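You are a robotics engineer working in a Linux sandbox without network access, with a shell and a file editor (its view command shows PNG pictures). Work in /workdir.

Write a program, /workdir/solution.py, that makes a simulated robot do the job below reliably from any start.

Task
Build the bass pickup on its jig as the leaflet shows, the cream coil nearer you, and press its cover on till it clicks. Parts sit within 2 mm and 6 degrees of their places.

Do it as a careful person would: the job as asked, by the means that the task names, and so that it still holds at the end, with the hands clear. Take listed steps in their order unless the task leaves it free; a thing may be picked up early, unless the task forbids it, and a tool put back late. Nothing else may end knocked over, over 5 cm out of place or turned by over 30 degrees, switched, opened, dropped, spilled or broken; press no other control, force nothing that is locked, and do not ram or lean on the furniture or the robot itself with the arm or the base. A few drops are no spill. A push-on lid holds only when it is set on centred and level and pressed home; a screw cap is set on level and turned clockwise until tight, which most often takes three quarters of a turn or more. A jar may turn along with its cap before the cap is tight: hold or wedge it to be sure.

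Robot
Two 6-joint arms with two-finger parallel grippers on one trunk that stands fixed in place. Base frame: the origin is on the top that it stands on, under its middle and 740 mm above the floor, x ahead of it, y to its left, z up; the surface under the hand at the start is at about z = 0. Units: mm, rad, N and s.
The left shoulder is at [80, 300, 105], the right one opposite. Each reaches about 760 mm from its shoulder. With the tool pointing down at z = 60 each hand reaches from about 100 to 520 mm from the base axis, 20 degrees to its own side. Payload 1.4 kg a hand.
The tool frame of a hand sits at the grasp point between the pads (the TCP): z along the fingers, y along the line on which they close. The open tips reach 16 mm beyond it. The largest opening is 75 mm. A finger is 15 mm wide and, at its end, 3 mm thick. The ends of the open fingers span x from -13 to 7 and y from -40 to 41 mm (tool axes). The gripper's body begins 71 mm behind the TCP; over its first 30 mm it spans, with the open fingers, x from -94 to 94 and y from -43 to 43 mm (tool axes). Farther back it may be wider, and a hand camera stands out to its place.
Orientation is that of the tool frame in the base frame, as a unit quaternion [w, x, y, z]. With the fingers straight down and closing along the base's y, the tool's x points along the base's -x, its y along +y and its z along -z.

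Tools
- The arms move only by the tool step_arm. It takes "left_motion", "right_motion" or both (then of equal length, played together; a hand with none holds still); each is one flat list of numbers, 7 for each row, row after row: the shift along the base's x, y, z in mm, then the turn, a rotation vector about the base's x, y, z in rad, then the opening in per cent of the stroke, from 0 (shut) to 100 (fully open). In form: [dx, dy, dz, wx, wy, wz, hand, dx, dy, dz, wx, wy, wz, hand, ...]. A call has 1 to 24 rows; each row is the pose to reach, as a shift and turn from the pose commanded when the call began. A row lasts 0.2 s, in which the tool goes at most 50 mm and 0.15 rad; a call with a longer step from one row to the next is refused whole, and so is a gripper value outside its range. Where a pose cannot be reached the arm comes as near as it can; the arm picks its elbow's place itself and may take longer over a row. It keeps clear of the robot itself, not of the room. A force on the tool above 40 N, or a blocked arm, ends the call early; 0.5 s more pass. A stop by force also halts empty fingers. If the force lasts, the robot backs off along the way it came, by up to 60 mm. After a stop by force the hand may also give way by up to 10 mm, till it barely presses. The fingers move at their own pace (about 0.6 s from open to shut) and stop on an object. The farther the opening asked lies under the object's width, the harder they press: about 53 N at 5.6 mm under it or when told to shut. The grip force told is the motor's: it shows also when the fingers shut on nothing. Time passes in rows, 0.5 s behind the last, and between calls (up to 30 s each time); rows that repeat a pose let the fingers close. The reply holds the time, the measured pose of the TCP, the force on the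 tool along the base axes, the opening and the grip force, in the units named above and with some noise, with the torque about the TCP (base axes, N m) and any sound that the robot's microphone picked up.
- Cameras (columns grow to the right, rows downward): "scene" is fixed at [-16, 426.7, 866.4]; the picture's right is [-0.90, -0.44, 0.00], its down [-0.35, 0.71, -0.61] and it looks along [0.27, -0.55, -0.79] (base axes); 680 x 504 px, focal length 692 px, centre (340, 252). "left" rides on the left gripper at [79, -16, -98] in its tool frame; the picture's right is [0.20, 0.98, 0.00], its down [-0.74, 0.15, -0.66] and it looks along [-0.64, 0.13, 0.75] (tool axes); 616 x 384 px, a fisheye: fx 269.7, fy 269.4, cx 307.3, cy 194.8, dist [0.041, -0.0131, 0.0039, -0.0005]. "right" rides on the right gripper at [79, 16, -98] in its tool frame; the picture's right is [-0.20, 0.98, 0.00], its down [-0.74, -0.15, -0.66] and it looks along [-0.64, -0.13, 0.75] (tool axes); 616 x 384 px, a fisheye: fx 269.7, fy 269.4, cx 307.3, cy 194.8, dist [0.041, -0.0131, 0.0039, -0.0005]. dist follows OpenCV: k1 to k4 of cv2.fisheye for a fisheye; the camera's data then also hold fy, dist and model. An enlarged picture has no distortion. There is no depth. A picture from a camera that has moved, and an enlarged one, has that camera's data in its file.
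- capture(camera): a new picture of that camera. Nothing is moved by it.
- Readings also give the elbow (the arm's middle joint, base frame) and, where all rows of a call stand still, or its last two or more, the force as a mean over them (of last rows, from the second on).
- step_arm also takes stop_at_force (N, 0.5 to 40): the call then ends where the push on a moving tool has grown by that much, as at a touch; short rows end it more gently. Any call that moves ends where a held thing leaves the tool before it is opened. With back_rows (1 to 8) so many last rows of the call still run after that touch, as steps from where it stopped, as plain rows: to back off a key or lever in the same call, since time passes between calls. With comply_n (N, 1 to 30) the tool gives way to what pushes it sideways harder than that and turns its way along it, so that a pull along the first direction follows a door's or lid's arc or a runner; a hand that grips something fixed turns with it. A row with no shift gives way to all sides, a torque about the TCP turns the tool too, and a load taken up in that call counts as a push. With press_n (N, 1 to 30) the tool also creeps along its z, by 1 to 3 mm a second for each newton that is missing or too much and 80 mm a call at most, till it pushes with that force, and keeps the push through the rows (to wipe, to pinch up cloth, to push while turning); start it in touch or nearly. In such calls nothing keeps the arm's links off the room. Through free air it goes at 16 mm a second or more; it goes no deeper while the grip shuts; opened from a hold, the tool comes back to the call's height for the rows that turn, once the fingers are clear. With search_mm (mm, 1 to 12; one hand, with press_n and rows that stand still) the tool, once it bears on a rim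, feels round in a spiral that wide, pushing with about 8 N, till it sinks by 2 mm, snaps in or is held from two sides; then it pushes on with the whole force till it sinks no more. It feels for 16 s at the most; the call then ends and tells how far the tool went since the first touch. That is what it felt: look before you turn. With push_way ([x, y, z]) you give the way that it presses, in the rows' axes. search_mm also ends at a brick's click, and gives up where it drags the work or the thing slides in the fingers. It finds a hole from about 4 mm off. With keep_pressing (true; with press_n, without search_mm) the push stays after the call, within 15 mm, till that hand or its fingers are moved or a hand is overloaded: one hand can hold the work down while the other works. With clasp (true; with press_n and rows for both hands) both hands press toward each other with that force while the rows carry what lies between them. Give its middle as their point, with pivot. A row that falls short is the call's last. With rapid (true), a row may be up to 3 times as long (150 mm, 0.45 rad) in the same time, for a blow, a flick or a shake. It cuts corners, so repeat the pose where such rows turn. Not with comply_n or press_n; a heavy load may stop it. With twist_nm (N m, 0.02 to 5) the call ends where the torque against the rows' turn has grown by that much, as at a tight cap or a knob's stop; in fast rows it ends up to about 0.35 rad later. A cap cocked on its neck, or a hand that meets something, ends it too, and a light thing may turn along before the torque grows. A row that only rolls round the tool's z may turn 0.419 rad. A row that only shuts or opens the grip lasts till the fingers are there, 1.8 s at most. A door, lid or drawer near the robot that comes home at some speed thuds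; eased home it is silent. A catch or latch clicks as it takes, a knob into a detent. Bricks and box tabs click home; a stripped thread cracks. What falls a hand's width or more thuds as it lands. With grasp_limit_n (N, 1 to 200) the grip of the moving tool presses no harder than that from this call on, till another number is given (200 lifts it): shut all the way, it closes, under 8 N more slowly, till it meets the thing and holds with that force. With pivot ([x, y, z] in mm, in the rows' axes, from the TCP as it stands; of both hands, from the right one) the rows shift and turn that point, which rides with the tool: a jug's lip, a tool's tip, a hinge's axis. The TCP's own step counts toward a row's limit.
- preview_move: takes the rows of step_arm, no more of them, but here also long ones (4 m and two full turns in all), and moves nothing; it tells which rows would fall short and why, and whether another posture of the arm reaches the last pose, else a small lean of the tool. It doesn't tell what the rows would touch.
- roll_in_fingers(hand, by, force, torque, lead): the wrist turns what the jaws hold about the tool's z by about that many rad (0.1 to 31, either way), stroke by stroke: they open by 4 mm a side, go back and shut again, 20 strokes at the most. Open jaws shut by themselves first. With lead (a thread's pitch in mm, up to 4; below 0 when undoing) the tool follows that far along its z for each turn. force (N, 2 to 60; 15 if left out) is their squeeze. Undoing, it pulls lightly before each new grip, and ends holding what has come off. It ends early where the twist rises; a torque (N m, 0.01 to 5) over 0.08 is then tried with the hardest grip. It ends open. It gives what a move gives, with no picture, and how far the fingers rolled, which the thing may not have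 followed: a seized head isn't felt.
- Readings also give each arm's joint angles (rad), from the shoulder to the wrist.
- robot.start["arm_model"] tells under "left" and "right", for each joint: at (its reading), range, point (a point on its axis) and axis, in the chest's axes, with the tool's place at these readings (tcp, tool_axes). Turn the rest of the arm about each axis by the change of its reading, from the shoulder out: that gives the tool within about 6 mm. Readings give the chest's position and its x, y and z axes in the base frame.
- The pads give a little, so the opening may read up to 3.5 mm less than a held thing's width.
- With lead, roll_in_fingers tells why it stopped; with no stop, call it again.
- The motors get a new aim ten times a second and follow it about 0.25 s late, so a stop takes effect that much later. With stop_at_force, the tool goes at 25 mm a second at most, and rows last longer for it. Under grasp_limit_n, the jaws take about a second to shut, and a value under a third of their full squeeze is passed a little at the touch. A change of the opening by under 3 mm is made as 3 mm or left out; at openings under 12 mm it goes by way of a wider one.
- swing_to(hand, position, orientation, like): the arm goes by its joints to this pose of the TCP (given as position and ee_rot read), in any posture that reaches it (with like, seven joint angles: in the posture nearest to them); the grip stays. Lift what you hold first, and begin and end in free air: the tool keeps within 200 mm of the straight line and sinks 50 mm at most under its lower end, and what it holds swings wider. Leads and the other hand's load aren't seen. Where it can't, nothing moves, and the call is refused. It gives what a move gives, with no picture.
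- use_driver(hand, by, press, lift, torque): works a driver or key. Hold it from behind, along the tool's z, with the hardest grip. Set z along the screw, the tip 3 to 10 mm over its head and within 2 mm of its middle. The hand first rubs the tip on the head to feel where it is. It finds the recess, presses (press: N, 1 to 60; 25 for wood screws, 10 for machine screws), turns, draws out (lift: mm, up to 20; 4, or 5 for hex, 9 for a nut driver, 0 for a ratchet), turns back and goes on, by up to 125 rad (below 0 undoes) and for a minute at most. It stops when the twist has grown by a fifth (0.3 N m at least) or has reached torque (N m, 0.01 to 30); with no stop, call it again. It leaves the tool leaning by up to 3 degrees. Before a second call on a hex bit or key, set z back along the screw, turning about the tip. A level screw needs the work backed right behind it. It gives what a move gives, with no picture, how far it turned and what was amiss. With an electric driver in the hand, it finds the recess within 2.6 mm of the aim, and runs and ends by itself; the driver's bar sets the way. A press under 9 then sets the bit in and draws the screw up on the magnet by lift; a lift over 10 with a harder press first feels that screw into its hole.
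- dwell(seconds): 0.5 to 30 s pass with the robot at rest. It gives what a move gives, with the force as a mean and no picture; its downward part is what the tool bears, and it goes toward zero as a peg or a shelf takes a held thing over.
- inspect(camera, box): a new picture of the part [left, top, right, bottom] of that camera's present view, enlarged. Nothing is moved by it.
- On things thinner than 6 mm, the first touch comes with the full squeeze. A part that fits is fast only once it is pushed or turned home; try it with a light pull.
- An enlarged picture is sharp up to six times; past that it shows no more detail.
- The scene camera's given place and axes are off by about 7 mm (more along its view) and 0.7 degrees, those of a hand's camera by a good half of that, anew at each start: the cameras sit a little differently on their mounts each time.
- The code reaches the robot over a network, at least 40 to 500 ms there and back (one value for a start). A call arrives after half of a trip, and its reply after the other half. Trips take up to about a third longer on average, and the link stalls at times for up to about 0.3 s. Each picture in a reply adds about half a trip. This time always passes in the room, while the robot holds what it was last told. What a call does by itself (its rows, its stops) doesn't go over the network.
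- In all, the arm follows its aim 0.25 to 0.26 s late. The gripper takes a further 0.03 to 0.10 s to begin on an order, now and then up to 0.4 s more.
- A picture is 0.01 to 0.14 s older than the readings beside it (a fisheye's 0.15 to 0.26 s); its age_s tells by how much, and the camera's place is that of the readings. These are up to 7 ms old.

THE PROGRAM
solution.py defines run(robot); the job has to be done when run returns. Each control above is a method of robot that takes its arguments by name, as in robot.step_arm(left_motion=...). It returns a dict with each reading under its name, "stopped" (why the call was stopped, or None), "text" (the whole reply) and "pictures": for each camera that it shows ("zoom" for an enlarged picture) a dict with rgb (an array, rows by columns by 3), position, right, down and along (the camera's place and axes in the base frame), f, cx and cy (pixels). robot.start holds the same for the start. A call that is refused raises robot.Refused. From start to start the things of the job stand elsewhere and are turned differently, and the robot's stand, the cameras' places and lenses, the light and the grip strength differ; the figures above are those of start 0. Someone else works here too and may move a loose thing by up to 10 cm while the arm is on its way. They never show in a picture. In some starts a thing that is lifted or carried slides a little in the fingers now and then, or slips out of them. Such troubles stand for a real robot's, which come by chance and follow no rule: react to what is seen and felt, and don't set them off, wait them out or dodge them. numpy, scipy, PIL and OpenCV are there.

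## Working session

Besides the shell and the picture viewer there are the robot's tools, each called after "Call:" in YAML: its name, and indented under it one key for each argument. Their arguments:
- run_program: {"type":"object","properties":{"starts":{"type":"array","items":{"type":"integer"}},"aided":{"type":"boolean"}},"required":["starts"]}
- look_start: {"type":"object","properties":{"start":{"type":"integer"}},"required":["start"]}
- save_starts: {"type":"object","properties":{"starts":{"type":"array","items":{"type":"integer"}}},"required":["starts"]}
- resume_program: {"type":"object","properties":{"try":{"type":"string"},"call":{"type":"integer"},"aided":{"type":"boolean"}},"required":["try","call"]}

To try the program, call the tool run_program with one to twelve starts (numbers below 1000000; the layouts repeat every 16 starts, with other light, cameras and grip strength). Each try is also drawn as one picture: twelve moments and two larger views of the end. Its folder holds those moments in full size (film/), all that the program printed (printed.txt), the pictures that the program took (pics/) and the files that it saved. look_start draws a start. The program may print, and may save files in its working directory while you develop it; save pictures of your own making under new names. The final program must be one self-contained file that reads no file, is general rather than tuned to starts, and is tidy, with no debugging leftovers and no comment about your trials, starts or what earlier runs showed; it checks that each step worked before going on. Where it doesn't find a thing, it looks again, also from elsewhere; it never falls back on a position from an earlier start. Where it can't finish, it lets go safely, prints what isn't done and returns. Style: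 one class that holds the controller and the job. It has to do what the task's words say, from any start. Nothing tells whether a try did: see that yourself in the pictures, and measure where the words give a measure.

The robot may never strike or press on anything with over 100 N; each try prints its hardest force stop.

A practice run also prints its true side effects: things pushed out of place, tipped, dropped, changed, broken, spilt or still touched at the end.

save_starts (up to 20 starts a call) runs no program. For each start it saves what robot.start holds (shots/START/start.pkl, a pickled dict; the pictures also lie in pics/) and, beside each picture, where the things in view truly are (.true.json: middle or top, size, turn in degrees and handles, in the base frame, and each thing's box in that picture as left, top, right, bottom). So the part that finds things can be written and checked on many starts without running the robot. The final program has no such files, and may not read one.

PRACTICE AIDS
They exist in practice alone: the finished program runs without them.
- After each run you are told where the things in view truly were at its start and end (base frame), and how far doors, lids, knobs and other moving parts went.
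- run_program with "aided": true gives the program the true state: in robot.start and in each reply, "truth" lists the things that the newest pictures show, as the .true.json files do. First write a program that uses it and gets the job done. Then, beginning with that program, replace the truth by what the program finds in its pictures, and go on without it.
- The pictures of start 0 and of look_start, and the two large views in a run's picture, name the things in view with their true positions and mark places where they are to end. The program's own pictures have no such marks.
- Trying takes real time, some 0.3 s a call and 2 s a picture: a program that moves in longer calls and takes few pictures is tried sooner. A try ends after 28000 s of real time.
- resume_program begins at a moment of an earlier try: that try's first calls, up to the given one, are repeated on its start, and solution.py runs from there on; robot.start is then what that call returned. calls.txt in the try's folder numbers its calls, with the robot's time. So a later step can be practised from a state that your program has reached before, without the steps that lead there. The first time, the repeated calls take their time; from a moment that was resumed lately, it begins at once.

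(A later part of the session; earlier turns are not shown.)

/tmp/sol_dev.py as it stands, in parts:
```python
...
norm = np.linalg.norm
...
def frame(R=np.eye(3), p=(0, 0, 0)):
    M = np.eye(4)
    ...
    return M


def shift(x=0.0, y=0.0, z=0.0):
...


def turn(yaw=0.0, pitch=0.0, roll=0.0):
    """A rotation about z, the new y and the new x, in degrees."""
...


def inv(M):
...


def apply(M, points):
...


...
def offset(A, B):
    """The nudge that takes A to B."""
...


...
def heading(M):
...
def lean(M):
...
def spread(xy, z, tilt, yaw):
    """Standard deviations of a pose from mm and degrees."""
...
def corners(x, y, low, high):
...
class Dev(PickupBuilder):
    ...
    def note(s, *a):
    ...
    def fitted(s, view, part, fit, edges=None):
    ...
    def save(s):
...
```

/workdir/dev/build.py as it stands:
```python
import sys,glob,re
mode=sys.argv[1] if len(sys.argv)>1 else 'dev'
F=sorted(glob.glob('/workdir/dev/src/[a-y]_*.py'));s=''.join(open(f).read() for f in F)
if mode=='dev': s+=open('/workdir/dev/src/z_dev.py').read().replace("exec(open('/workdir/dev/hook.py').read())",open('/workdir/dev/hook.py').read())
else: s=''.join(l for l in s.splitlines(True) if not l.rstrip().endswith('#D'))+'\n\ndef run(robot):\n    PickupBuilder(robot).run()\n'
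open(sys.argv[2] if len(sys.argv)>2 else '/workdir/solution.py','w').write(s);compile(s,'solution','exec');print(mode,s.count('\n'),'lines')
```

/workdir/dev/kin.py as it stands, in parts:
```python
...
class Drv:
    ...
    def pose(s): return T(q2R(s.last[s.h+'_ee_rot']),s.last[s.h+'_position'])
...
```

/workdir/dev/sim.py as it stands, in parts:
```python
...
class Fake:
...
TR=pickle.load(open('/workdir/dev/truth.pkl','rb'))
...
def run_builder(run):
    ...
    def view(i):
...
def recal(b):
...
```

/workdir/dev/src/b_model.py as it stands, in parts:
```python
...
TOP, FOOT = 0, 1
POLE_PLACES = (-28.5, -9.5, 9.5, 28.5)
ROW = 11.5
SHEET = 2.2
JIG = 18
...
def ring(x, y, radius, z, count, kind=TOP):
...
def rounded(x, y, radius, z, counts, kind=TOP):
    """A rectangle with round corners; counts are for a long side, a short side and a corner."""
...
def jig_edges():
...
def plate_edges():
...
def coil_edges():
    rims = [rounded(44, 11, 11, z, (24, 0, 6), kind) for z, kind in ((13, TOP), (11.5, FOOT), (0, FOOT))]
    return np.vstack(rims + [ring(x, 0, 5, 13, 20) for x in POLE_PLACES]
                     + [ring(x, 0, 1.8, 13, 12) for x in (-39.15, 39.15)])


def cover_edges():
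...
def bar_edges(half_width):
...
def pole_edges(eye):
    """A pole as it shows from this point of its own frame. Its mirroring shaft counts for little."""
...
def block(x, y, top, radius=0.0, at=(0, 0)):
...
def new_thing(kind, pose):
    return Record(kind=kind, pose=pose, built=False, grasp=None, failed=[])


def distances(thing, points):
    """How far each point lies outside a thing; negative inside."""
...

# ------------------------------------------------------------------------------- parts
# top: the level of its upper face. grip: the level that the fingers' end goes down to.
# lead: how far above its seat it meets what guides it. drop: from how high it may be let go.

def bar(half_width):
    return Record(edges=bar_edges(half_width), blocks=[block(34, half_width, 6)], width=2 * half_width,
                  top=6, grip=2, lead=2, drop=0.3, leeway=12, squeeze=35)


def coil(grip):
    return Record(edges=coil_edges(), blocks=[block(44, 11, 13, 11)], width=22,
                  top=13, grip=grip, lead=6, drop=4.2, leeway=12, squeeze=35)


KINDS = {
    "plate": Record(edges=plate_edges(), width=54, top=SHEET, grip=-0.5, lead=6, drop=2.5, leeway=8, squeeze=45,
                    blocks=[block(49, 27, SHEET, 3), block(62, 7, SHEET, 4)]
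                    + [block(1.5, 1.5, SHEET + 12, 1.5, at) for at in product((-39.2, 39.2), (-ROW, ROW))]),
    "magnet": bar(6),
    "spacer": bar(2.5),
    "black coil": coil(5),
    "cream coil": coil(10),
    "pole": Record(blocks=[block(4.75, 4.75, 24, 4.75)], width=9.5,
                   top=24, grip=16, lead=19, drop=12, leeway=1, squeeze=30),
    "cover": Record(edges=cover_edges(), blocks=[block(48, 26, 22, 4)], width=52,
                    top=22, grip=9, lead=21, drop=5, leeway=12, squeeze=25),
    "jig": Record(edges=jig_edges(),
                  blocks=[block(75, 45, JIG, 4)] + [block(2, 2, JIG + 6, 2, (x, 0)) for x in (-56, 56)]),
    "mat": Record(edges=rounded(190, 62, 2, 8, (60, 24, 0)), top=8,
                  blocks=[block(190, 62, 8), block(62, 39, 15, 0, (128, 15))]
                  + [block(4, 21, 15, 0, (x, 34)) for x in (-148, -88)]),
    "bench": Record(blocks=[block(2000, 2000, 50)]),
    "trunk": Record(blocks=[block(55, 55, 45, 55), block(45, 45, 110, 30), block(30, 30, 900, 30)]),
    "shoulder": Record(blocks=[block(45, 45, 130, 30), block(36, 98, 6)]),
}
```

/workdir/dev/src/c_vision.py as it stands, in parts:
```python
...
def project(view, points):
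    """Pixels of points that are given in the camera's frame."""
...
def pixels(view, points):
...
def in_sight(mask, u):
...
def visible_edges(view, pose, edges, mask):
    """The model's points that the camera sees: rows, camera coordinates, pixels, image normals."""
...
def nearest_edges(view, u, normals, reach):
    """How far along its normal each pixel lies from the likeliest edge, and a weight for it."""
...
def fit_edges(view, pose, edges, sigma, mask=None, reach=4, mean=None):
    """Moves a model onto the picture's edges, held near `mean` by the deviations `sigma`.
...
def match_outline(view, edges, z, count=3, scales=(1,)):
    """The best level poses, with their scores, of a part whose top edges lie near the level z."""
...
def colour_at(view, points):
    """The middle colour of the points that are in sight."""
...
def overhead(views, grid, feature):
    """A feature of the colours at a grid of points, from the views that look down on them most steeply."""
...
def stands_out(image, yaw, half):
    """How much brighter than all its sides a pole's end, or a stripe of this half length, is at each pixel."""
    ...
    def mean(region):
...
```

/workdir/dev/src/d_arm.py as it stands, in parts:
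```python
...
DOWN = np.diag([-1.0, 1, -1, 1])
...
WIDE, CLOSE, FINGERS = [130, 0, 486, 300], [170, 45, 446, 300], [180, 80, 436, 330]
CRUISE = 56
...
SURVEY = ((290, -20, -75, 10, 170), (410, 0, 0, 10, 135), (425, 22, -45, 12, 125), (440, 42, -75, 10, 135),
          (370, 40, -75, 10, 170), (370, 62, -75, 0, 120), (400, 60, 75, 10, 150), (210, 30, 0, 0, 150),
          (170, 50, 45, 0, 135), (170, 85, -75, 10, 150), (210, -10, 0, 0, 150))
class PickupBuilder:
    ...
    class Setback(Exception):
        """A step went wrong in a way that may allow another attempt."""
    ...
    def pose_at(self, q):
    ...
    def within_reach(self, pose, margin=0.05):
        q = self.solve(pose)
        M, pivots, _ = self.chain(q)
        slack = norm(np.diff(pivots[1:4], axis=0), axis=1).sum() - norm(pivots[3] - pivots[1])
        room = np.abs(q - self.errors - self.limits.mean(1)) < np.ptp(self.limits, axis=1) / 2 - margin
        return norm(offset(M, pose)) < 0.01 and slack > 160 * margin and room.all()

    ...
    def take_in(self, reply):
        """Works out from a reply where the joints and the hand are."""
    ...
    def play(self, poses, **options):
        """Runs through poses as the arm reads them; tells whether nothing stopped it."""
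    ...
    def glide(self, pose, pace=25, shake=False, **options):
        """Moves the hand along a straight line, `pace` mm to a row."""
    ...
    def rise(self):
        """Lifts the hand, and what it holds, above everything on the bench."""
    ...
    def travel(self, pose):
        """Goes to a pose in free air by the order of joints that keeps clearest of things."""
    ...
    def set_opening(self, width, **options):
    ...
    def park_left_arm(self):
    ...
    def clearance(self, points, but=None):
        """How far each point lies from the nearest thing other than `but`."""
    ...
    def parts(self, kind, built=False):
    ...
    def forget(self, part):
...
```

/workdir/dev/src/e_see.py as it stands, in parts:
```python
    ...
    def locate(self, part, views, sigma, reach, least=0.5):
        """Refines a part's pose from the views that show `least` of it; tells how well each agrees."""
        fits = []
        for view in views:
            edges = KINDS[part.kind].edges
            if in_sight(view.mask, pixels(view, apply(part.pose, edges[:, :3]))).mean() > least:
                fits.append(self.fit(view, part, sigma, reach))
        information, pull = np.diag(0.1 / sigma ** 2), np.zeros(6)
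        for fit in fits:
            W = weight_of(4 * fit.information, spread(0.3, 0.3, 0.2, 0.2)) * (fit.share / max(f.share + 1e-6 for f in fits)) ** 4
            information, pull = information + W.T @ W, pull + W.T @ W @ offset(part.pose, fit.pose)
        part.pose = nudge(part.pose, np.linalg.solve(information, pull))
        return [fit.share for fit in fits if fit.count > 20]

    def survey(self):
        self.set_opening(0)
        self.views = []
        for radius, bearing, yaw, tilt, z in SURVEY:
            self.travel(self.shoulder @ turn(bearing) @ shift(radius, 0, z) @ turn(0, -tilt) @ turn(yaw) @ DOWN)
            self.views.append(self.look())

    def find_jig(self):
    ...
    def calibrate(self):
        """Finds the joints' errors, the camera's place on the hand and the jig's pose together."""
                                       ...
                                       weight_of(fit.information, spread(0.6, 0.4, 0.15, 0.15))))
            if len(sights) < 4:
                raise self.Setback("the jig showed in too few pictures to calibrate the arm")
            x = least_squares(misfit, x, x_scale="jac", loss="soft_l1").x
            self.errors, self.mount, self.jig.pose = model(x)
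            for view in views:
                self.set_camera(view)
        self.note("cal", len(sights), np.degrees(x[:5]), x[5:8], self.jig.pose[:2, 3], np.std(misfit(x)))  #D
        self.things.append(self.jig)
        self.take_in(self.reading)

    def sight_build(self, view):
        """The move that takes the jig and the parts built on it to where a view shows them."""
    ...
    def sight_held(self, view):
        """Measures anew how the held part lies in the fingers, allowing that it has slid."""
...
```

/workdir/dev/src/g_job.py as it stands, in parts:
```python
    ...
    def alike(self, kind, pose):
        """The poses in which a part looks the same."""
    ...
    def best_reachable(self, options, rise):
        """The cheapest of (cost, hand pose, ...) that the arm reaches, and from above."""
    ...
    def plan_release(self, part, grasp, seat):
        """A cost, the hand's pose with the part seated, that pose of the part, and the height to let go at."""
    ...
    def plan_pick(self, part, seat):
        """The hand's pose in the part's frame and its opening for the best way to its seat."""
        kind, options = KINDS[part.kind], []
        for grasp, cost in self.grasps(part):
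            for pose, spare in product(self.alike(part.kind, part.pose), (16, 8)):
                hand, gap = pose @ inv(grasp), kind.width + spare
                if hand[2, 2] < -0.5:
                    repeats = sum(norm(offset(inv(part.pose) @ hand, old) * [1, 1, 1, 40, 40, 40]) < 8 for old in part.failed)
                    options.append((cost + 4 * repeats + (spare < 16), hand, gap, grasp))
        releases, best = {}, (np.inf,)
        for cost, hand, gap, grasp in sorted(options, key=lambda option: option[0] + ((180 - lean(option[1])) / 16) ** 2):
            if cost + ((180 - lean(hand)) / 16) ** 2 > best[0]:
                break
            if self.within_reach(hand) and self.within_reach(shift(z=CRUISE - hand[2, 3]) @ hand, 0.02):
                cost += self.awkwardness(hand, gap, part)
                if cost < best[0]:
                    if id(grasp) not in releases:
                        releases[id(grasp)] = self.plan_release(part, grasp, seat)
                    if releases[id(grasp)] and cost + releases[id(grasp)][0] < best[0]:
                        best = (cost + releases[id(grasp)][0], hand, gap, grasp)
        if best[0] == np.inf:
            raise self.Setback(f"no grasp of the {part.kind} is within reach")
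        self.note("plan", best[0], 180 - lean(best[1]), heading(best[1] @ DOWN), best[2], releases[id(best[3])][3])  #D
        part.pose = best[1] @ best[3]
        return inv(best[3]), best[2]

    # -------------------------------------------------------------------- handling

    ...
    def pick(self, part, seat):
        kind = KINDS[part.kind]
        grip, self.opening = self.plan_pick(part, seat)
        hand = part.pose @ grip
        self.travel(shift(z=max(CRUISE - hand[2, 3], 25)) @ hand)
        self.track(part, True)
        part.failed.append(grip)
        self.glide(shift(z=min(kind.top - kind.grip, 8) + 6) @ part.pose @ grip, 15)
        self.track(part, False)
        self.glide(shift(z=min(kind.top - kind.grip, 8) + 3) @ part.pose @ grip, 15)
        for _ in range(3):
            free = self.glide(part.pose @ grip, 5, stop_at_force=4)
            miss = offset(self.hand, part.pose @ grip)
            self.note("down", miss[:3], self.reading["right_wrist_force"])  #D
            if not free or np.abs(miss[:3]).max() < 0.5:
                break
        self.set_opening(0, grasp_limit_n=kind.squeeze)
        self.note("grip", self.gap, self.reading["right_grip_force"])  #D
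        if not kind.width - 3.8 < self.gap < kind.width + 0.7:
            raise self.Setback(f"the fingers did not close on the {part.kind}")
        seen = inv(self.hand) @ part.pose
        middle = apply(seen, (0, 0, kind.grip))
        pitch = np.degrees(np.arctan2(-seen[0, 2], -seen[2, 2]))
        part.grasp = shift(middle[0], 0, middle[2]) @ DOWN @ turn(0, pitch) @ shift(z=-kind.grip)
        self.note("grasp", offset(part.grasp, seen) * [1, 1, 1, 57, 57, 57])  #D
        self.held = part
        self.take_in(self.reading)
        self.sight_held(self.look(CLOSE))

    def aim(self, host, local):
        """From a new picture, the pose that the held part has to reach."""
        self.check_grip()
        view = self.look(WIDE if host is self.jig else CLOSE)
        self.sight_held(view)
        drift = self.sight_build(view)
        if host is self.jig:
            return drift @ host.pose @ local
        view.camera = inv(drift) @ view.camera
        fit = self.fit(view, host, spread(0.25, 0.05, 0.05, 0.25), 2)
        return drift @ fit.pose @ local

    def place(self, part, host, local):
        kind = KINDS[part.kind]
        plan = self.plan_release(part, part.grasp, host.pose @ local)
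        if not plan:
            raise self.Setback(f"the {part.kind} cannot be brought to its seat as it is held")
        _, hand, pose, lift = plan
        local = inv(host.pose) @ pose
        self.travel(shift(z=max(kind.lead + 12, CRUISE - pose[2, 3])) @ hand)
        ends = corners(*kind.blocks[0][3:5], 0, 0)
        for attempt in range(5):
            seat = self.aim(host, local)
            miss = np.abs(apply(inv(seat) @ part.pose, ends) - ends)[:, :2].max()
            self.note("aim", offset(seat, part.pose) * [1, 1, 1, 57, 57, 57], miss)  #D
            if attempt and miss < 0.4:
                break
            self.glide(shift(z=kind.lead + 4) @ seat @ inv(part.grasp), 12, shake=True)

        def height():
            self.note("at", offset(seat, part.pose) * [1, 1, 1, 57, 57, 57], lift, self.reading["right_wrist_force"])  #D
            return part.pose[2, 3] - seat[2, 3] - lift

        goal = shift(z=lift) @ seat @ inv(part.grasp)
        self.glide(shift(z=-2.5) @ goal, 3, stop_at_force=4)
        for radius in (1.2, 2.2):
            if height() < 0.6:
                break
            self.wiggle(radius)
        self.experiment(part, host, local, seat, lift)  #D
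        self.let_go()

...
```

```bash
cd /workdir; cat > /tmp/d.py <<'E'
exec(open('/workdir/dev/sim.py').read())
b=run_builder('013_49');L=b.L;b.errors,b.mount=L['errors'],L['mount']
def resid(v,P,E):
    e,X,u,n=visible_edges(v,P,E,v.mask);g,w=nearest_edges(v,u,n,2);out=project(v,X+.1*e[:,6:9]@(inv(v.camera)@P)[:3,:3].T)-u;k=(out*n).sum(1)*10;ok=(w>.3)&(np.abs(k)>1)
    return '%.2f(%d)'%(np.median((g/k)[ok]),ok.sum()) if ok.any() else '-'
for i,r in enumerate(L['rec']):
    if r['n'] in(148,150,177,179,180,203,224,249,311,337,365):
        v=b.view(i);F=[f for f in r['fits'] if 'coil' in f[0]];B=[f for f in r['fits'] if f[0]=='build']
        if B: H=v.camera@inv(b.mount);v.camera=inv(B[0][3]@inv(shift(*H[:3,3])))@v.camera
        P=F[0][3] if F else [t[1] for t in r['things'] if t[0]=='cream coil'][0]
        holes=np.vstack([ring(x,0,5,13,20) for x in POLE_PLACES]);rim=rounded(44,11,11,13,(24,0,6));ph=np.vstack([ring(x,0,1.8,13,12) for x in(-39.15,39.15)])
        a=fit_edges(v,P,holes,spread(3,5,.3,2),reach=3);c=fit_edges(v,a.pose,np.vstack([rim,ph]),spread(3,5,.3,2),reach=3)
        print(r['n'],'z holes %.2f rim %.2f'%(a.pose[2,3],c.pose[2,3]),'res: holes',resid(v,a.pose,holes),'long',resid(v,a.pose,rim[24:]),'ends',resid(v,a.pose,rim[:24]),'post',resid(v,a.pose,ph),'foot',resid(v,a.pose,rounded(44,11,11,0,(24,0,6),FOOT)))
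E
python3 /tmp/d.py; python3 dev/show.py 013_49 -s800 -b100,50,600,550 150 203
```

```text
148 z holes 0.74 rim 1.29 res: holes -0.09(80) long 0.08(48) ends 0.15(24) post -0.23(24) foot 0.20(8)
150 z holes 1.00 rim 1.41 res: holes -0.04(80) long 0.04(48) ends 0.12(24) post -0.06(24) foot 0.17(8)
180 z holes -0.03 rim 0.73 res: holes -0.07(80) long 0.06(48) ends 0.19(24) post -0.10(24) foot -0.22(7)
203 z holes 25.60 rim 26.60 res: holes -0.07(80) long 0.09(41) ends 0.19(21) post -0.11(24) foot 0.30(7)
224 z holes 26.22 rim 26.98 res: holes -0.06(80) long 0.06(48) ends 0.13(24) post -0.09(24) foot 0.00(30)
249 z holes 26.41 rim 26.94 res: holes -0.07(80) long 0.07(48) ends 0.07(24) post -0.12(24) foot -0.02(28)
311 z holes 27.33 rim 27.70 res: holes -0.07(80) long 0.05(44) ends 0.16(21) post -0.14(24) foot -0.13(31)
337 z holes 26.90 rim 27.30 res: holes -0.02(80) long 0.06(42) ends 0.07(24) post -0.11(24) foot -0.02(30)
365 z holes 24.55 rim 25.62 res: holes 0.01(77) long 0.16(48) ends 0.28(24) post -0.12(24) foot 0.07(31)
```

View /workdir/v/s.png

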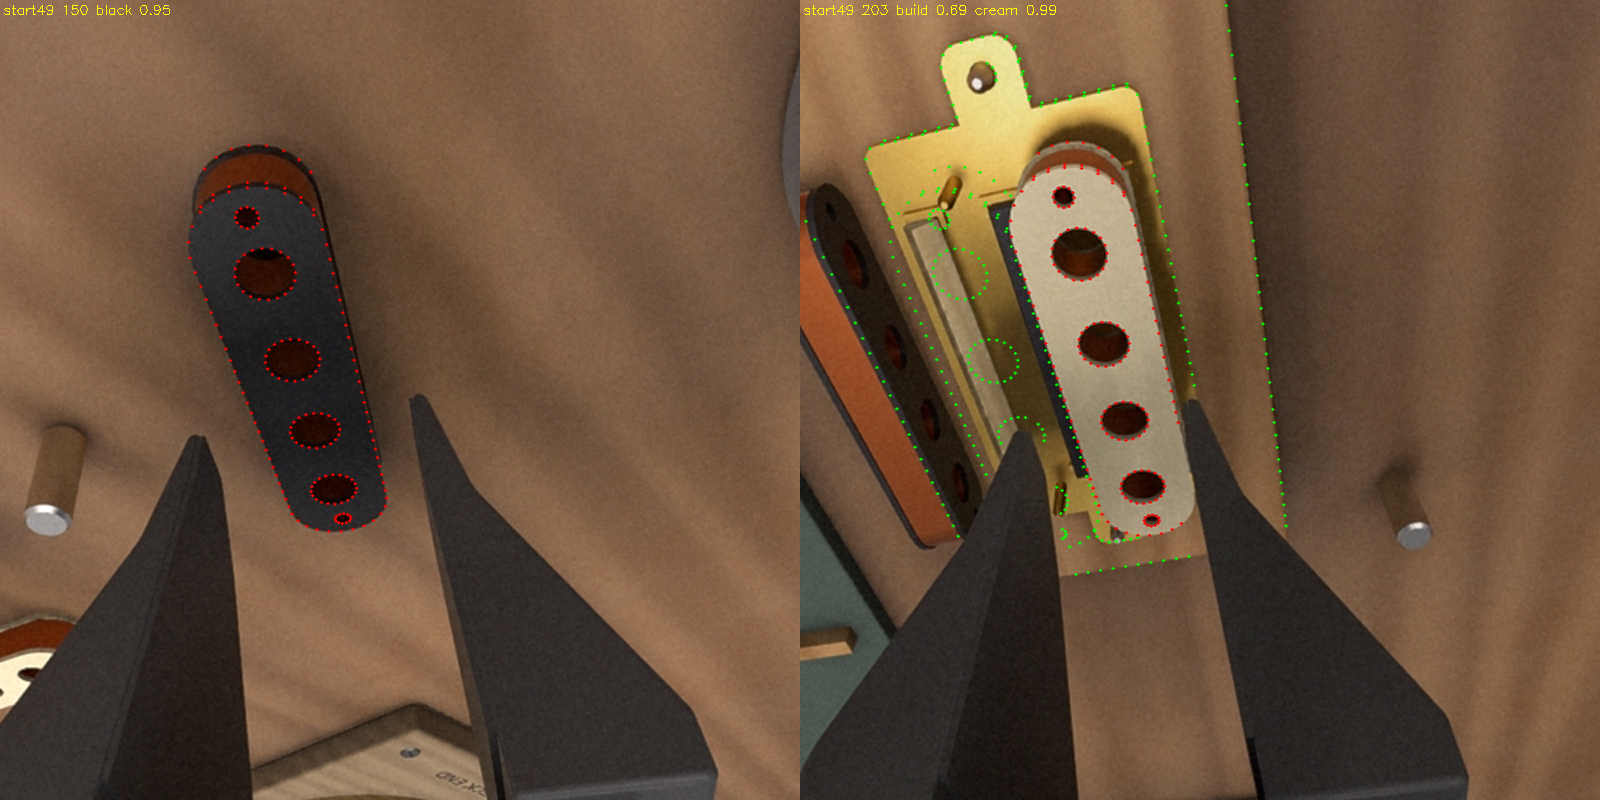

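```bash
cd /workdir; python3 - <<'E'
s=open('dev/src/b_model.py').read()
a=s.index('# ------------------------------------------------------------------------------- parts')
s=s[:a]+'''# ------------------------------------------------------------------------------- parts
# top: the level of its upper face. grip: the level that the fingers' end goes down to.
# lead: how far above its seat it meets what guides it. drop: from how high it may be let go.
# leeway: how far off its middle it may be taken. level: where its top is looked for.
# tint: bounds of its brightness and of its green to red and blue to green, against the jig's wood.

DARK = ((0.15, 1.1, 1.22), (0.95, 1.5, 1.75))


def patch(xs, ys, z):
    return np.array(list(product(xs, ys, [z])), float)


def bar(half_width, count, tint):
    return Record(edges=bar_edges(half_width), blocks=[block(34, half_width, 6)], count=count, width=2 * half_width,
                  top=6, grip=2, lead=2, drop=0.4, leeway=12, squeeze=35, level=21, tint=tint,
                  face=patch(range(-28, 29, 4), [0], 6))


def coil(grip, tint):
    return Record(edges=coil_edges(), blocks=[block(44.1, 11, 13, 11)], count=1, width=22,
                  top=13, grip=grip, lead=6, drop=4.2, leeway=12, squeeze=35, level=13, tint=tint,
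                  face=patch(range(-36, 37, 6), (-8, 8), 13))


KINDS = {
    "plate": Record(edges=plate_edges(), count=1, width=54,
                    blocks=[block(49, 27, SHEET, 3), block(62, 7, SHEET, 4)]
                    + [block(1.5, 1.5, SHEET + 12, 1.5, at) for at in product((-39.2, 39.2), (-ROW, ROW))],
                    top=SHEET, grip=-0.5, lead=6, drop=2.5, leeway=8, squeeze=45, level=8,
                    tint=((0.35, 0.88, 0.3), (2, 1.35, 1)), face=patch(range(-40, 41, 8), range(-20, 21, 8), SHEET)),
    "cover": Record(edges=cover_edges(), blocks=[block(48, 26, 22, 4)], count=1, width=52,
                    top=22, grip=9, lead=21, drop=6, leeway=12, squeeze=25, level=22, tint=DARK,
                    face=patch(range(-40, 41, 8), (-21, 0, 21), 22)),
    "black coil": coil(5, DARK),
    "cream coil": coil(10.4, ((0.98, 1.08, 1.02), (2.3, 1.42, 1.6))),
    "magnet": bar(6, 1, DARK),
    "spacer": bar(2.5, 2, ((0.85, 1.05, 0.95), (2, 1.35, 1.27))),
    "pole": Record(blocks=[block(4.75, 4.75, 24, 4.75)], count=8, width=9.5,
                   top=24, grip=16, lead=19, drop=13, leeway=1, squeeze=30),
    "jig": Record(edges=jig_edges(), face=patch(range(-70, 71, 5), (-42, -38, 38, 42), JIG),
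                  blocks=[block(75, 45, JIG, 4)] + [block(2, 2, JIG + 6, 2, (x, 0)) for x in (-56, 56)]),
    "mat": Record(edges=rounded(190, 62, 2, 8, (60, 24, 0)),
                  blocks=[block(190, 62, 8), block(62, 39, 15, 0, (128, 15))]
                  + [block(4, 21, 15, 0, (x, 34)) for x in (-148, -88)]),
    "bench": Record(blocks=[block(2000, 2000, 50)]),
    "trunk": Record(blocks=[block(55, 55, 45, 55), block(45, 45, 110, 30), block(30, 30, 900, 30)]),
    "shoulder": Record(blocks=[block(45, 45, 130, 30), block(36, 98, 6)]),
}


'''
s=s.replace("grasp=None, failed=[])","grasp=None)")
s=s.replace("rounded(44, 11, 11, z, (24, 0, 6), kind)","rounded(44.15, 11.05, 11.05, z, (24, 0, 6), kind)").replace("ring(x, 0, 5, 13, 20)","ring(x, 0, 4.95, 13, 20)").replace("ring(x, 0, 1.8, 13, 12)","ring(x, 0, 1.7, 13, 12)")
open('dev/src/b_model.py','w').write(s)
s=open('dev/src/d_arm.py').read()
s=s.replace("        self.views = []\n","        self.views = []\n        self.wood = None\n        self.tried = []\n")
s=s.replace('''        room = np.abs(q - self.errors - self.limits.mean(1)) < np.ptp(self.limits, axis=1) / 2 - margin
        return norm(offset(M, pose)) < 0.01 and slack > 160 * margin and room.all()''','''        room = np.ptp(self.limits, axis=1) / 2 - np.abs(q - self.errors - self.limits.mean(1))
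        return norm(offset(M, pose)) < 0.01 and slack > 160 * margin and room.min() > margin and room[5] > 0.12''')
open('dev/src/d_arm.py','w').write(s)
s=open('dev/src/e_see.py').read()
s=s.replace('''        self.things.append(self.jig)
''','''        self.wood = np.nanmedian([colour_at(view, apply(self.jig.pose, KINDS["jig"].face)) for view in views], axis=0)
        self.things.append(self.jig)
''')
s=s.replace('''            edges = KINDS[part.kind].edges
            if in_sight(view.mask, pixels(view, apply(part.pose, edges[:, :3]))).mean() > least:''','''            if in_sight(view.mask, pixels(view, apply(part.pose, KINDS[part.kind].edges[:, :3]))).mean() > least:''')
open('dev/src/e_see.py','w').write(s)
E
cat > dev/src/f_find.py <<'E'
    # --------------------------------------------------------------------- finding

    def has_tint(self, view, kind, pose):
        red, green, blue = colour_at(view, apply(pose, KINDS[kind].face)) / self.wood
        tint = np.array([(red + green + blue) / 3, green / red, blue / green])
        return (tint > KINDS[kind].tint[0]).all() and (tint < KINDS[kind].tint[1]).all()

    def search(self, kind, views, scales):
        """The places where the views show a loose part of this kind, the likeliest first."""
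        model, hits, found = KINDS[kind], [], []
        tilts = ((0, 0), (0, 12), (0, -12), (10, 0), (-10, 0)) if kind == "plate" else ((0, 0),)
        sigma = spread(4, 6, 6 if kind == "plate" else 2, 3)
        for view in views:
            for score, pose in match_outline(view, model.edges, model.level, 3 + 2 * model.count, scales):
                if score > 0.2 and self.has_tint(view, kind, pose):
                    fits = [fit_edges(view, pose @ turn(0, *tilt), model.edges, sigma) for tilt in tilts]
                    fit = max(fits, key=lambda fit: fit.share)
                    hits.append((score * fit.share ** 2, fit.pose))
        for rating, pose in sorted(hits, key=lambda hit: -hit[0])[:12]:
            part = new_thing(kind, pose)
            if rating > 0.1 and all(norm(pose[:2, 3] - other.pose[:2, 3]) > 8 for other in found):
                shares = self.locate(part, views, sigma / 2, 4)
                part.rating = rating * np.mean(shares + [0.6])
                middle = apply(part.pose, (0, 0, model.top / 2))
                if -3 < middle[2] < 60 and self.clearance(middle + [0, 0, 4]) > -1:
                    found.append(part)
        return sorted(found, key=lambda part: -part.rating)

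    def grid(self, step):
        """Points of the bench's top within the arm's reach."""
        xs, ys = np.arange(-130, 520, step), np.arange(-190, 500, step)
        return apply(self.shoulder, np.stack(np.meshgrid(xs, ys, [0]), -1)[:, :, 0])

    def find_mat(self):
        grid = self.grid(2) + [0, 0, 8]
        green = overhead(self.views, grid, lambda rgb: np.float32(rgb[..., 1] > rgb[..., ::2].max(2) + 1))[0]
        x, y = np.meshgrid(np.arange(-210, 211, 2), np.arange(-210, 211, 2))
        options = []
        for yaw in range(0, 360, 2):
            along, across = apply(turn(-yaw), np.stack([x, y, 0 * x], -1)).transpose(2, 0, 1)[:2]
            inside = np.maximum(np.abs(along) - 190, np.abs(across) - 62)
            rack = (np.abs(along - 128) < 62) & (np.abs(across - 15) < 39)
            score = cv2.filter2D(green, -1, np.float32((inside < 12) * np.where((inside < 0) & ~rack, 1, -1)),
                                 borderType=cv2.BORDER_CONSTANT)
            options.append((score.max(), yaw, grid.reshape(-1, 3)[score.argmax(), :2]))
        score, yaw, place = max(options, key=lambda option: option[0])
        self.note("mat", score, yaw, place)  #D
        if score > 3000:
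            mat = new_thing("mat", shift(*place) @ turn(yaw))
            self.locate(mat, self.views, spread(3, 0.5, 0.1, 1), 6, 0.3)
            mat.pose = shift(*mat.pose[:2, 3]) @ turn(heading(mat.pose))
            self.things.append(mat)

    def find_poles(self, views, grid):
        """Grey discs and stripes on the bench or the mat, as poles with their ratings."""
        balance = np.float32([1, 0.77, 0.53] / self.wood)
        level = np.median([np.median((view.rgb * balance).mean(2)[view.mask == 0]) for view in views])

        def steel(rgb):
            rgb = rgb * balance
            return np.sqrt(np.clip((1.5 * rgb.min(2) - 0.5 * rgb.max(2)) / level, 0, 2.2))

        floor = np.zeros(grid.shape[:2])
        for mat in self.parts("mat"):
            floor[distances(mat, grid + [0, 0, 1]) < 0] = 8
        yaws = range(0, 180, 15)
        standing, lying = (overhead(views, grid + (floor + z)[..., None] * [0, 0, 1], steel) for z in (24, 7))
        ratings = np.array([stands_out(standing[0], 0, 0) * standing[1]]
                           + [stands_out(lying[0], np.radians(yaw), 7.5) * lying[1] for yaw in yaws])
        best, poles = ratings.max(0), []
        while best.max() > 0.1:
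            row, column = np.unravel_index(best.argmax(), best.shape)
            choice, pose = ratings[:, row, column].argmax(), shift(*grid[row, column, :2], floor[row, column])
            if choice:
                pose = pose @ shift(z=4.75) @ turn(yaws[choice - 1], 90) @ shift(z=-12)
            poles.append(new_thing("pole", pose))
            poles[-1].rating = best.max()
            cv2.circle(best, (int(column), int(row)), 20 if choice else 11, 0, -1)
        return [pole for pole in poles if self.on_open_ground(apply(pole.pose, (0, 0, 12)))]

    def on_open_ground(self, point):
        others = [thing for thing in self.things if thing.kind not in ("bench", "mat", "pole")]
        return all(distances(thing, point[:2].tolist() + [thing.pose[2, 3] + 1]) > 3 for thing in others)

    def bare_bench(self, grid):
        """Which points lie on the stretch of wood, with the mat, that the jig stands on."""
        balance = np.float32([1, 0.77, 0.53] / self.wood)
        colour = overhead(self.views, grid, lambda rgb: 1 - (rgb * balance).min(2) / ((rgb * balance).max(2) + 1e-4))[0]
        wood = cv2.morphologyEx(np.uint8(cv2.medianBlur(colour, 5) > 0.17), cv2.MORPH_OPEN, np.ones((7, 7)))
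        labels = cv2.connectedComponents(wood)[1]
        own = labels.flat[norm(grid - self.jig.pose[:3, 3] - [60, 0, 0], axis=2).argmin()] or np.bincount(labels[wood > 0]).argmax()
        return cv2.morphologyEx(np.uint8(labels == own), cv2.MORPH_CLOSE, np.ones((17, 17)))

    def find_parts(self, thorough=False):
        """Makes the map of the loose things anew from the survey's views."""
        self.things = [thing for thing in self.things if thing.built or thing.kind in ("bench", "trunk", "shoulder", "jig")]
        self.find_mat()
        for kind in ("plate", "cover", "black coil", "cream coil", "magnet", "spacer"):
            wanted = KINDS[kind].count - len(self.parts(kind, built=True))
            if wanted:
                scales = (0.96, 1, 1.05, 1.1, 1.16) if thorough else (0.98, 1.04) if kind == "plate" else (1,)
                found = self.search(kind, self.views, scales)
                self.note("found", kind, *[np.r_[p.pose[:3, 3], p.rating] for p in found[:wanted + 1]])  #D
                self.things += found[:wanted]
        grid = self.grid(1)
        bench = grid[self.bare_bench(grid) > 0][::7]
        poles = [pole for pole in self.find_poles(self.views, grid)
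                 if norm(bench[:, :2] - apply(pole.pose, (0, 0, 12))[:2], axis=1).min() < 7]
        self.note("poles", *["%d,%d,%d:%.2f" % (*apply(p.pose, (0, 0, 12)), p.rating) for p in poles[:12]])  #D
        self.things += poles[:11 - len(self.parts("pole", built=True))]
        for thing in self.things[3:]:
            x, y = KINDS[thing.kind].blocks[0][3:5]
            self.ground += list(apply(thing.pose, corners(x + 5, y + 5, 0, 0))[::2, :2])

    def choose(self, kind):
        """The loose part of this kind to take next; the bench is searched again if none is known."""
        for thorough in (False, True):
            if not self.parts(kind):
                self.survey(12 * thorough)
                self.find_parts(thorough)
        if not self.parts(kind):
            raise self.Setback(f"no {kind} was found")
        return max(self.parts(kind), key=lambda part: part.rating)

    def track_pole(self, view, pole, rough):
        lying = lean(pole.pose) > 45
        sigma = np.r_[0.3, 3, 3, np.radians([10, 0.1, 0.1])] if lying else spread(3, 0.3, 0.1, 0.1)
        start = new_thing("pole", pole.pose)
        if rough:
            middle = apply(pole.pose, (0, 0, 12))
            grid = np.stack(np.meshgrid(np.arange(-45, 46), np.arange(-45, 46), [0]), -1)[:, :, 0] + middle * [1, 1, 0]
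            near = [other for other in self.find_poles([view], grid) if norm(apply(other.pose, (0, 0, 12)) - middle) < 14]
            if not near:
                return Record(share=0)
            start = near[0]
            if (lean(start.pose) > 45) != lying:
                pole.pose = start.pose
                return self.track_pole(view, pole, False)
            start.pose = min(self.alike("pole", start.pose), key=lambda pose: norm(offset(pose, pole.pose)[3:]))
        return fit_edges(view, start.pose, pole_edges(apply(inv(start.pose), view.camera[:3, 3])), sigma, reach=3 if rough else 6)

    def track(self, part, rough):
        """Corrects a loose part's pose from a new picture; tells whether it lay about where it was expected."""
        view = self.look(WIDE if rough else CLOSE)
        if part.kind == "pole":
            before = part.pose
            fit = self.track_pole(view, part, rough)
            if fit.share: self.fitted(view, part, fit)  #D
        else:
            before, sigma = part.pose, spread(4, 3, 3, 4) if rough else spread(2, 2, 1.5, 2)
            fit = self.fit(view, part, sigma, 9 if rough else 4)
            if fit.share < 0.85 and rough:
                self.forget(part)
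                fits = [self.fit(view, other, sigma) for other in self.search(part.kind, [view], (0.96, 1, 1.05))[:2]]
                fit = max([fit] + [other for other in fits if other.share > fit.share + 0.08], key=lambda fit: fit.share)
                self.things.append(part)
            if not self.has_tint(view, part.kind, fit.pose):
                fit.share = 0
        if fit.share < 0.6:
            self.forget(part)
            raise self.Setback(f"the {part.kind} is not where it was seen")
        part.pose = fit.pose
        moved = offset(before, fit.pose)
        return norm(moved[:3]) < 8 and norm(moved[3:]) < (0.3 if part.kind == "pole" else 0.07)

E
python3 - <<'E'
s=open('/workdir/dev/src/e_see.py').read()
s=s.replace('''    def survey(self):
        self.set_opening(0)
        self.views = []
        for radius, bearing, yaw, tilt, z in SURVEY:
            self.travel(self.shoulder @ turn(bearing) @ shift(radius, 0, z) @ turn(0, -tilt) @ turn(yaw) @ DOWN)
            self.views.append(self.look())
''','''    def survey(self, aside=0):
        """Takes pictures of the whole bench, from places that lie `aside` degrees off the usual ones."""
        self.rise()
        self.set_opening(0)
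        self.views = []
        for radius, bearing, yaw, tilt, z in SURVEY:
            self.travel(self.shoulder @ turn(bearing - aside) @ shift(radius - aside, 0, z) @ turn(0, -tilt) @ turn(yaw) @ DOWN)
            self.views.append(self.look())
''')
open('/workdir/dev/src/e_see.py','w').write(s)
s=open('/workdir/dev/src/b_model.py').read()
s=s.replace("built=False, grasp=None)","built=False, rating=0, grasp=None)")
open('/workdir/dev/src/b_model.py','w').write(s)
s=open('/workdir/dev/src/g_job.py').read()
s=s.replace("repeats = sum(norm(offset(inv(part.pose) @ hand, old) * [1, 1, 1, 40, 40, 40]) < 8 for old in part.failed)","repeats = sum(norm(offset(hand, old) * [1, 1, 1, 40, 40, 40]) < 6 for old in self.tried)")
s=s[:s.index("    # -------------------------------------------------------------------- handling")]
open('/workdir/dev/src/g_job.py','w').write(s)
E
cat > dev/src/h_hand.py <<'E'
    # -------------------------------------------------------------------- handling

    def check_grip(self):
        if self.held and self.gap < KINDS[self.held.kind].width - 4.2:
            part, self.held = self.held, None
            self.forget(part)
            raise self.Setback(f"the {part.kind} slipped out of the fingers")

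    def approach(self, part, seat):
        """Brings the open hand over a part; gives the hand's pose for the grasp in the part's frame."""
        for _ in range(3):
            grip, self.opening = self.plan_pick(part, seat)
            hand = part.pose @ grip
            self.travel(shift(z=max(CRUISE - hand[2, 3], 20)) @ hand)
            if self.track(part, rough=True):
                return grip
        raise self.Setback(f"the {part.kind} does not stay in one place")

    def pick(self, part, seat):
        kind = KINDS[part.kind]
        grip = self.approach(part, seat)
        self.tried.append(part.pose @ grip)
        self.glide(shift(z=min(kind.top - kind.grip, 8) + 7) @ part.pose @ grip, 15)
        if not self.track(part, rough=False):
            raise self.Setback(f"the {part.kind} has moved")
        hand = part.pose @ grip
        self.glide(shift(z=6) @ hand, 6, stop_at_force=9)
        for _ in range(4):
            self.glide(hand, 4, stop_at_force=9)
            miss = offset(self.hand, hand)
            self.note("down", miss[:3], self.reading["right_wrist_force"])  #D
            if norm(miss[:2]) < 1.5 and abs(self.hand[2, 3] - hand[2, 3]) < 0.7:
                break
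        if self.hand[2, 3] - hand[2, 3] > min(kind.top - kind.grip - 0.8, 3):
            raise self.Setback(f"the fingers did not get down beside the {part.kind}")
        self.close_on(part)

    def close_on(self, part):
        kind = KINDS[part.kind]
        self.set_opening(0, grasp_limit_n=kind.squeeze)
        self.note("grip", self.gap, self.reading["right_grip_force"])  #D
        if not kind.width - 3.8 < self.gap < kind.width + 0.7:
            self.set_opening(kind.width + 12)
            self.forget(part)
            raise self.Setback(f"the fingers did not close on the {part.kind}")
        seen = inv(self.hand) @ part.pose
        middle = apply(seen, (0, 0, kind.grip))
        pitch = np.degrees(np.arctan2(-seen[0, 2], -seen[2, 2]))
        part.grasp = shift(middle[0], 0, middle[2]) @ DOWN @ turn(0, pitch) @ shift(z=-kind.grip)
        self.note("grasp", offset(part.grasp, seen) * [1, 1, 1, 57, 57, 57])  #D
        self.held, part.home = part, self.hand
        self.take_in(self.reading)
        self.sight_held(self.look(CLOSE))

    def aim(self, host, local):
        """From a new picture, the pose that the held part has to reach."""
        self.check_grip()
        view = self.look(WIDE if host is self.jig else CLOSE)
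        self.sight_held(view)
        drift = self.sight_build(view)
        if host is self.jig:
            return drift @ host.pose @ local
        view.camera = inv(drift) @ view.camera
        return drift @ self.fit(view, host, spread(0.25, 0.05, 0.05, 0.25), 2).pose @ local

    def line_up(self, host, local):
        """Brings the held part to just over its seat, and gives that seat."""
        part, kind = self.held, KINDS[self.held.kind]
        ends = corners(*kind.blocks[0][3:5], 0, 0)
        for look in range(4):
            seat = self.aim(host, local)
            miss = np.abs(apply(inv(seat) @ part.pose, ends) - ends)[:, :2].max()
            self.note("aim", offset(seat, part.pose) * [1, 1, 1, 57, 57, 57], miss)  #D
            if look == 3 or miss < 0.5 * look + 0.3 and part.pose[2, 3] < seat[2, 3] + kind.lead + 7:
                return seat
            self.glide(shift(z=kind.lead + 4.5) @ seat @ inv(part.grasp), 12, shake=True)

    def wiggle(self, radius, twist, force):
        """Circles and twists under a light push, so that the held part finds its way in."""
        start, poses = self.pose_at(self.q), []
        for k in range(22):
            size = min(1, k / 4, (21 - k) / 8)
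            spin = turn(size * twist * np.sin(1.6 * k))[:3, :3]
            poses.append(frame(spin @ start[:3, :3], start[:3, 3] + size * radius * np.array([np.cos(k), np.sin(k), 0])))
        self.play(poses + poses[-1:], press_n=force, push_way=[0, 0, -1])

    def place(self, part, host, local):
        kind = KINDS[part.kind]
        plan = self.plan_release(part, part.grasp, host.pose @ local)
        if not plan:
            raise self.Setback(f"the {part.kind} cannot be brought to its seat as it is held")
        _, hand, pose, lift = plan
        local = inv(host.pose) @ pose
        self.travel(shift(z=max(kind.lead + 12, CRUISE - pose[2, 3])) @ hand)
        for radius in (2, 3, 4):
            seat = self.line_up(host, local)
            self.glide(shift(z=kind.lead - 1) @ seat @ inv(part.grasp), 2.5)
            self.note("touch", offset(seat, part.pose) * [1, 1, 1, 57, 57, 57], self.reading["right_wrist_force"])  #D
            self.wiggle(radius, 0 if part.kind == "pole" else radius / 2, 2 + radius / 3)
            self.note("at", offset(seat, part.pose) * [1, 1, 1, 57, 57, 57], lift, self.reading["right_wrist_force"])  #D
            self.check_grip()
            height = offset(self.aim(host, local), part.pose)[2]
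            self.note("vis", height)  #D
            if height < kind.caught:
                return self.let_go()
            self.glide(shift(z=kind.lead + 4.5) @ seat @ inv(part.grasp), 4, shake=True)
        raise self.Setback(f"the {part.kind} does not go into its seat")

    def let_go(self):
        width = KINDS[self.held.kind].width
        self.held = None
        self.set_opening(max(width + 6, 12.5))
        self.glide(shift(z=22) @ self.hand, 6)

    def put_back(self):
        """Sets the held part down where it was taken from."""
        part = self.held
        self.travel(shift(z=max(CRUISE - part.home[2, 3], 20)) @ part.home)
        self.glide(shift(z=6) @ part.home, 10, stop_at_force=9)
        self.play([self.pose_at(self.q)] * 8, press_n=2, push_way=[0, 0, -1])
        self.let_go()

    def press(self, part, force):
        """Pushes on the middle of a part with the shut fingers; tells whether that made a click."""
        top = shift(*apply(part.pose, (0, 0, KINDS[part.kind].top))) @ turn(heading(self.jig.pose))
        plan = self.best_reachable([(tilt, top @ turn(yaw, -tilt) @ DOWN) for yaw in (180, 0) for tilt in (0, 10)], 20)
        if not plan:
            raise self.Setback(f"the {part.kind} cannot be reached to press it")
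        self.set_opening(0)
        self.travel(shift(z=16) @ plan[1])
        self.glide(shift(z=7) @ plan[1], 8, shake=True)
        self.glide(shift(z=2) @ plan[1], 4)
        self.play([self.pose_at(self.q)] * 12, press_n=force, push_way=[0, 0, -1])
        self.note("press", force, offset(plan[1], self.hand)[:3], self.reading["right_wrist_force"])  #D
        clicked = "click" in self.reading["text"].lower()
        self.glide(shift(z=22) @ plan[1], 8)
        return clicked

    def seat_error(self, part, seat):
        """Looks at a part that was let go; gives how far its worst corner is off its seat, across and upward."""
        views = []
        for side in (0, -55) if part.kind in ("magnet", "spacer") else (0,):
            if side:
                self.glide(shift(*self.hand[:3, 1] * [side, side, 0]) @ self.hand, 20)
            views.append(self.look(CLOSE))
            views[-1].camera = inv(self.sight_build(views[-1])) @ views[-1].camera
        starts, fits = [shift(z=z) @ seat for z in np.linspace(0, min(KINDS[part.kind].lead, 12), 4)], []
        for part.pose in starts:
            if part.kind == "pole":
                fit = self.fit(views[0], part, spread(0.25, 2, 0.3, 0.1), 4)
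                fits.append((fit.share, fit.pose))
            else:
                self.locate(part, views, spread(1.5, 1.5, 2, 1.5), 4, 0.2)
                fits.append((min(self.locate(part, views, spread(0.3, 0.3, 0.7, 0.3), 2, 0.2), default=0), part.pose))
        share, part.pose = max(fits, key=lambda fit: fit[0])
        ends = corners(*KINDS[part.kind].blocks[0][3:5], 0, 0)
        miss = np.abs(apply(inv(seat) @ part.pose, ends) - ends)
        self.note("SEAT", offset(seat, part.pose) * [1, 1, 1, 57, 57, 57], miss[:, :2].max(), miss[:, 2].max(), [f[0] for f in fits])  #D
        if share < 0.6:
            self.forget(part)
            raise self.Setback(f"the {part.kind} does not show in its seat")
        return miss[:, :2].max(), miss[:, 2].max()

    # --------------------------------------------------------------------- the job

    def settle(self, part, seat):
        """Makes sure that a part that was let go is home, with a push where it hangs."""
        across, height = self.seat_error(part, seat)
        if part.kind == "cover" and across < 2.5 and height < 8:
            for force in (20, 30):
                part.clicked = self.press(part, force)
                if part.clicked:
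                    break
            across, height = self.seat_error(part, seat)
        elif across < 1.6 and height > 1.1 and KINDS[part.kind].lead > 2:
            self.press(part, 8)
            across, height = self.seat_error(part, seat)
        if across > 1.6 or height > 1.4:
            part.rating = np.inf
            raise self.Setback(f"the {part.kind} is {across:.1f} mm beside and {height:.1f} mm over its seat")
        part.pose = shift(*part.pose[:2, 3], seat[2, 3]) @ turn(heading(part.pose))
        part.built = True

    def build(self, kind, host, local):
        """Takes a part of this kind to its place on the host, trying again after setbacks."""
        self.tried = []
        for _ in range(8):
            try:
                if self.held:
                    self.put_back()
                part = self.choose(kind)
                self.note("==", kind, part.pose[:3, 3], lean(part.pose), self.reading["t"])  #D
                self.pick(part, host.pose @ local)
                self.place(part, host, local)
                self.settle(part, host.pose @ local)
                return part
            except self.Setback as setback:
                print(f"Trying again: {setback}.")
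                self.note("SETBACK", setback)  #D
        raise self.Setback(f"the {kind} could not be put in its place")

    def run(self):
        self.park_left_arm()
        self.survey()
        self.find_jig()
        self.calibrate()
        self.find_parts()
        self.experiment()  #D
        plate = self.build("plate", self.jig, shift(z=JIG))
        self.build("magnet", plate, shift(z=SHEET))
        for y in (19.5, -19.5):
            self.build("spacer", plate, shift(0, y, SHEET))
        coils = [self.build(kind, plate, shift(0, y, SHEET + 6)) for kind, y in (("black coil", ROW), ("cream coil", -ROW))]
        for coil, x in product(coils, POLE_PLACES):
            self.build("pole", coil, shift(x, 0, -6))
        self.build("cover", plate, shift(z=SHEET))
        self.rise()
E
python3 - <<'E'
s=open('/workdir/dev/src/b_model.py').read()
s=s.replace("lead=2, drop=0.4,","lead=2, drop=0.4, caught=1.5,").replace("lead=6, drop=4.2,","lead=6, drop=4.2, caught=4.9,").replace("lead=6, drop=2.5,","lead=6, drop=2.5, caught=3,").replace("lead=21, drop=6,","lead=21, drop=6, caught=8,").replace("lead=19, drop=13,","lead=19, drop=13, caught=15,")
open('/workdir/dev/src/b_model.py','w').write(s)
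E
cat > dev/hook.py <<'E'
NAMES={'base plate':'plate','bar magnet':'magnet','maple spacer':'spacer','cream coil':'cream coil','black coil':'black coil','pole piece':'pole','pickup cover':'cover','pickup parts board':'mat'}
class Hook(Dev):
    def build(s,*a):
        try: return super().build(*a)
        finally: s.save()
    def experiment(s):
        s.save();s.set_opening(0);o=[]
        for x,y in((0,0),(0,-62),(0,62),(-100,0),(100,0)):
            p=apply(s.jig.pose,(x,y,1));H=shift(*p[:2],JIG*(x==y))@turn(45)@DOWN
            if x==y or min(distances(t,p) for t in s.things[1:])>11 and min(distances(t,p) for t in s.things[1:] if t.kind not in('jig','mat'))>30:
                s.travel(shift(z=40)@H);s.glide(shift(z=6)@H);s.play([s.pose_at(s.q)]*8,press_n=4);o.append('%d,%d: %.2f'%(x,y,s.hand[2,3]))
        s.note('TOUCH',*o)
E
cat >> dev/sim.py <<'E'
def true_things(s):
    out=[]
    for t in TR[32+s%16]:
        if t['name'] in NAMES:
            k=NAMES[t['name']];c=np.array(t['centre']);P=shift(c[0],c[1],t['foot_top_z'][0])@turn(t['yaw'])
            if k=='pole' and c[2]<6: P=shift(c[0],c[1],4.75)@turn(t['yaw'],90)@shift(z=-12)
            out.append(new_thing(k,P))
    return out
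def report(b,s):
    T=true_things(s);mid=lambda t:apply(t.pose,(0,0,12 if t.kind=='pole' else 0));o=[]
    d=np.median([mid(b.parts(k)[0])-mid([t for t in T if t.kind==k][0]) for k in('magnet','cover','mat') if b.parts(k)],0)*[1,1,0]
    ok=lambda p,t:p.kind==t.kind and norm((mid(p)-mid(t)-d)[:2])<15
    for t in T:
        m=[p for p in b.things if ok(p,t)]
        if not m: o.append('MISS %s %d,%d'%(t.kind,*t.pose[:2,3]))
        elif t.kind=='pole' and abs(mid(m[0])[2]-mid(t)[2])>3: o.append('LEVEL %d,%d'%(*t.pose[:2,3],))
    o+=['false %s %d,%d,%d:%.2f'%(p.kind,*mid(p),p.rating) for p in b.things[4:] if not any(ok(p,t) for t in T)]
    print(s,s%16,*['%s %.2f'%(k[:3],min(p.rating for p in b.parts(k))) for k in('plate','cover','black coil','cream coil','magnet','spacer') if b.parts(k)],'pole',np.array([p.rating for p in b.parts('pole') if any(ok(p,t) for t in T)][-3:]),*o,flush=True)
E
cat > dev/tf.py <<'E'
exec(open('/workdir/dev/sim.py').read())
for a in sys.argv[1:]:
    b=recal(run_builder(a));t=time.time();b.find_parts();report(b,int(a.split('_')[1]))
print('%.0fs'%(time.time()-t))
E
python3 dev/build.py dev; python3 dev/tf.py 013_49 013_56 2>&1 | tail -20
```

```text
dev 1403 lines
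49 1 pla 0.58 cov 0.55 bla 0.54 cre 0.64 mag 0.50 spa 0.64 pole [0.54 0.51 0.5 ] false pole 550,-337,4:0.31 false pole 551,-271,4:0.30 false pole 551,-292,4:0.30
56 8 pla 0.50 cov 0.44 bla 0.51 cre 0.59 mag 0.57 spa 0.68 pole [0.5  0.48 0.44] false pole 548,-271,4:0.31 false pole 548,-298,4:0.30 false pole 549,-231,4:0.30
17s
```

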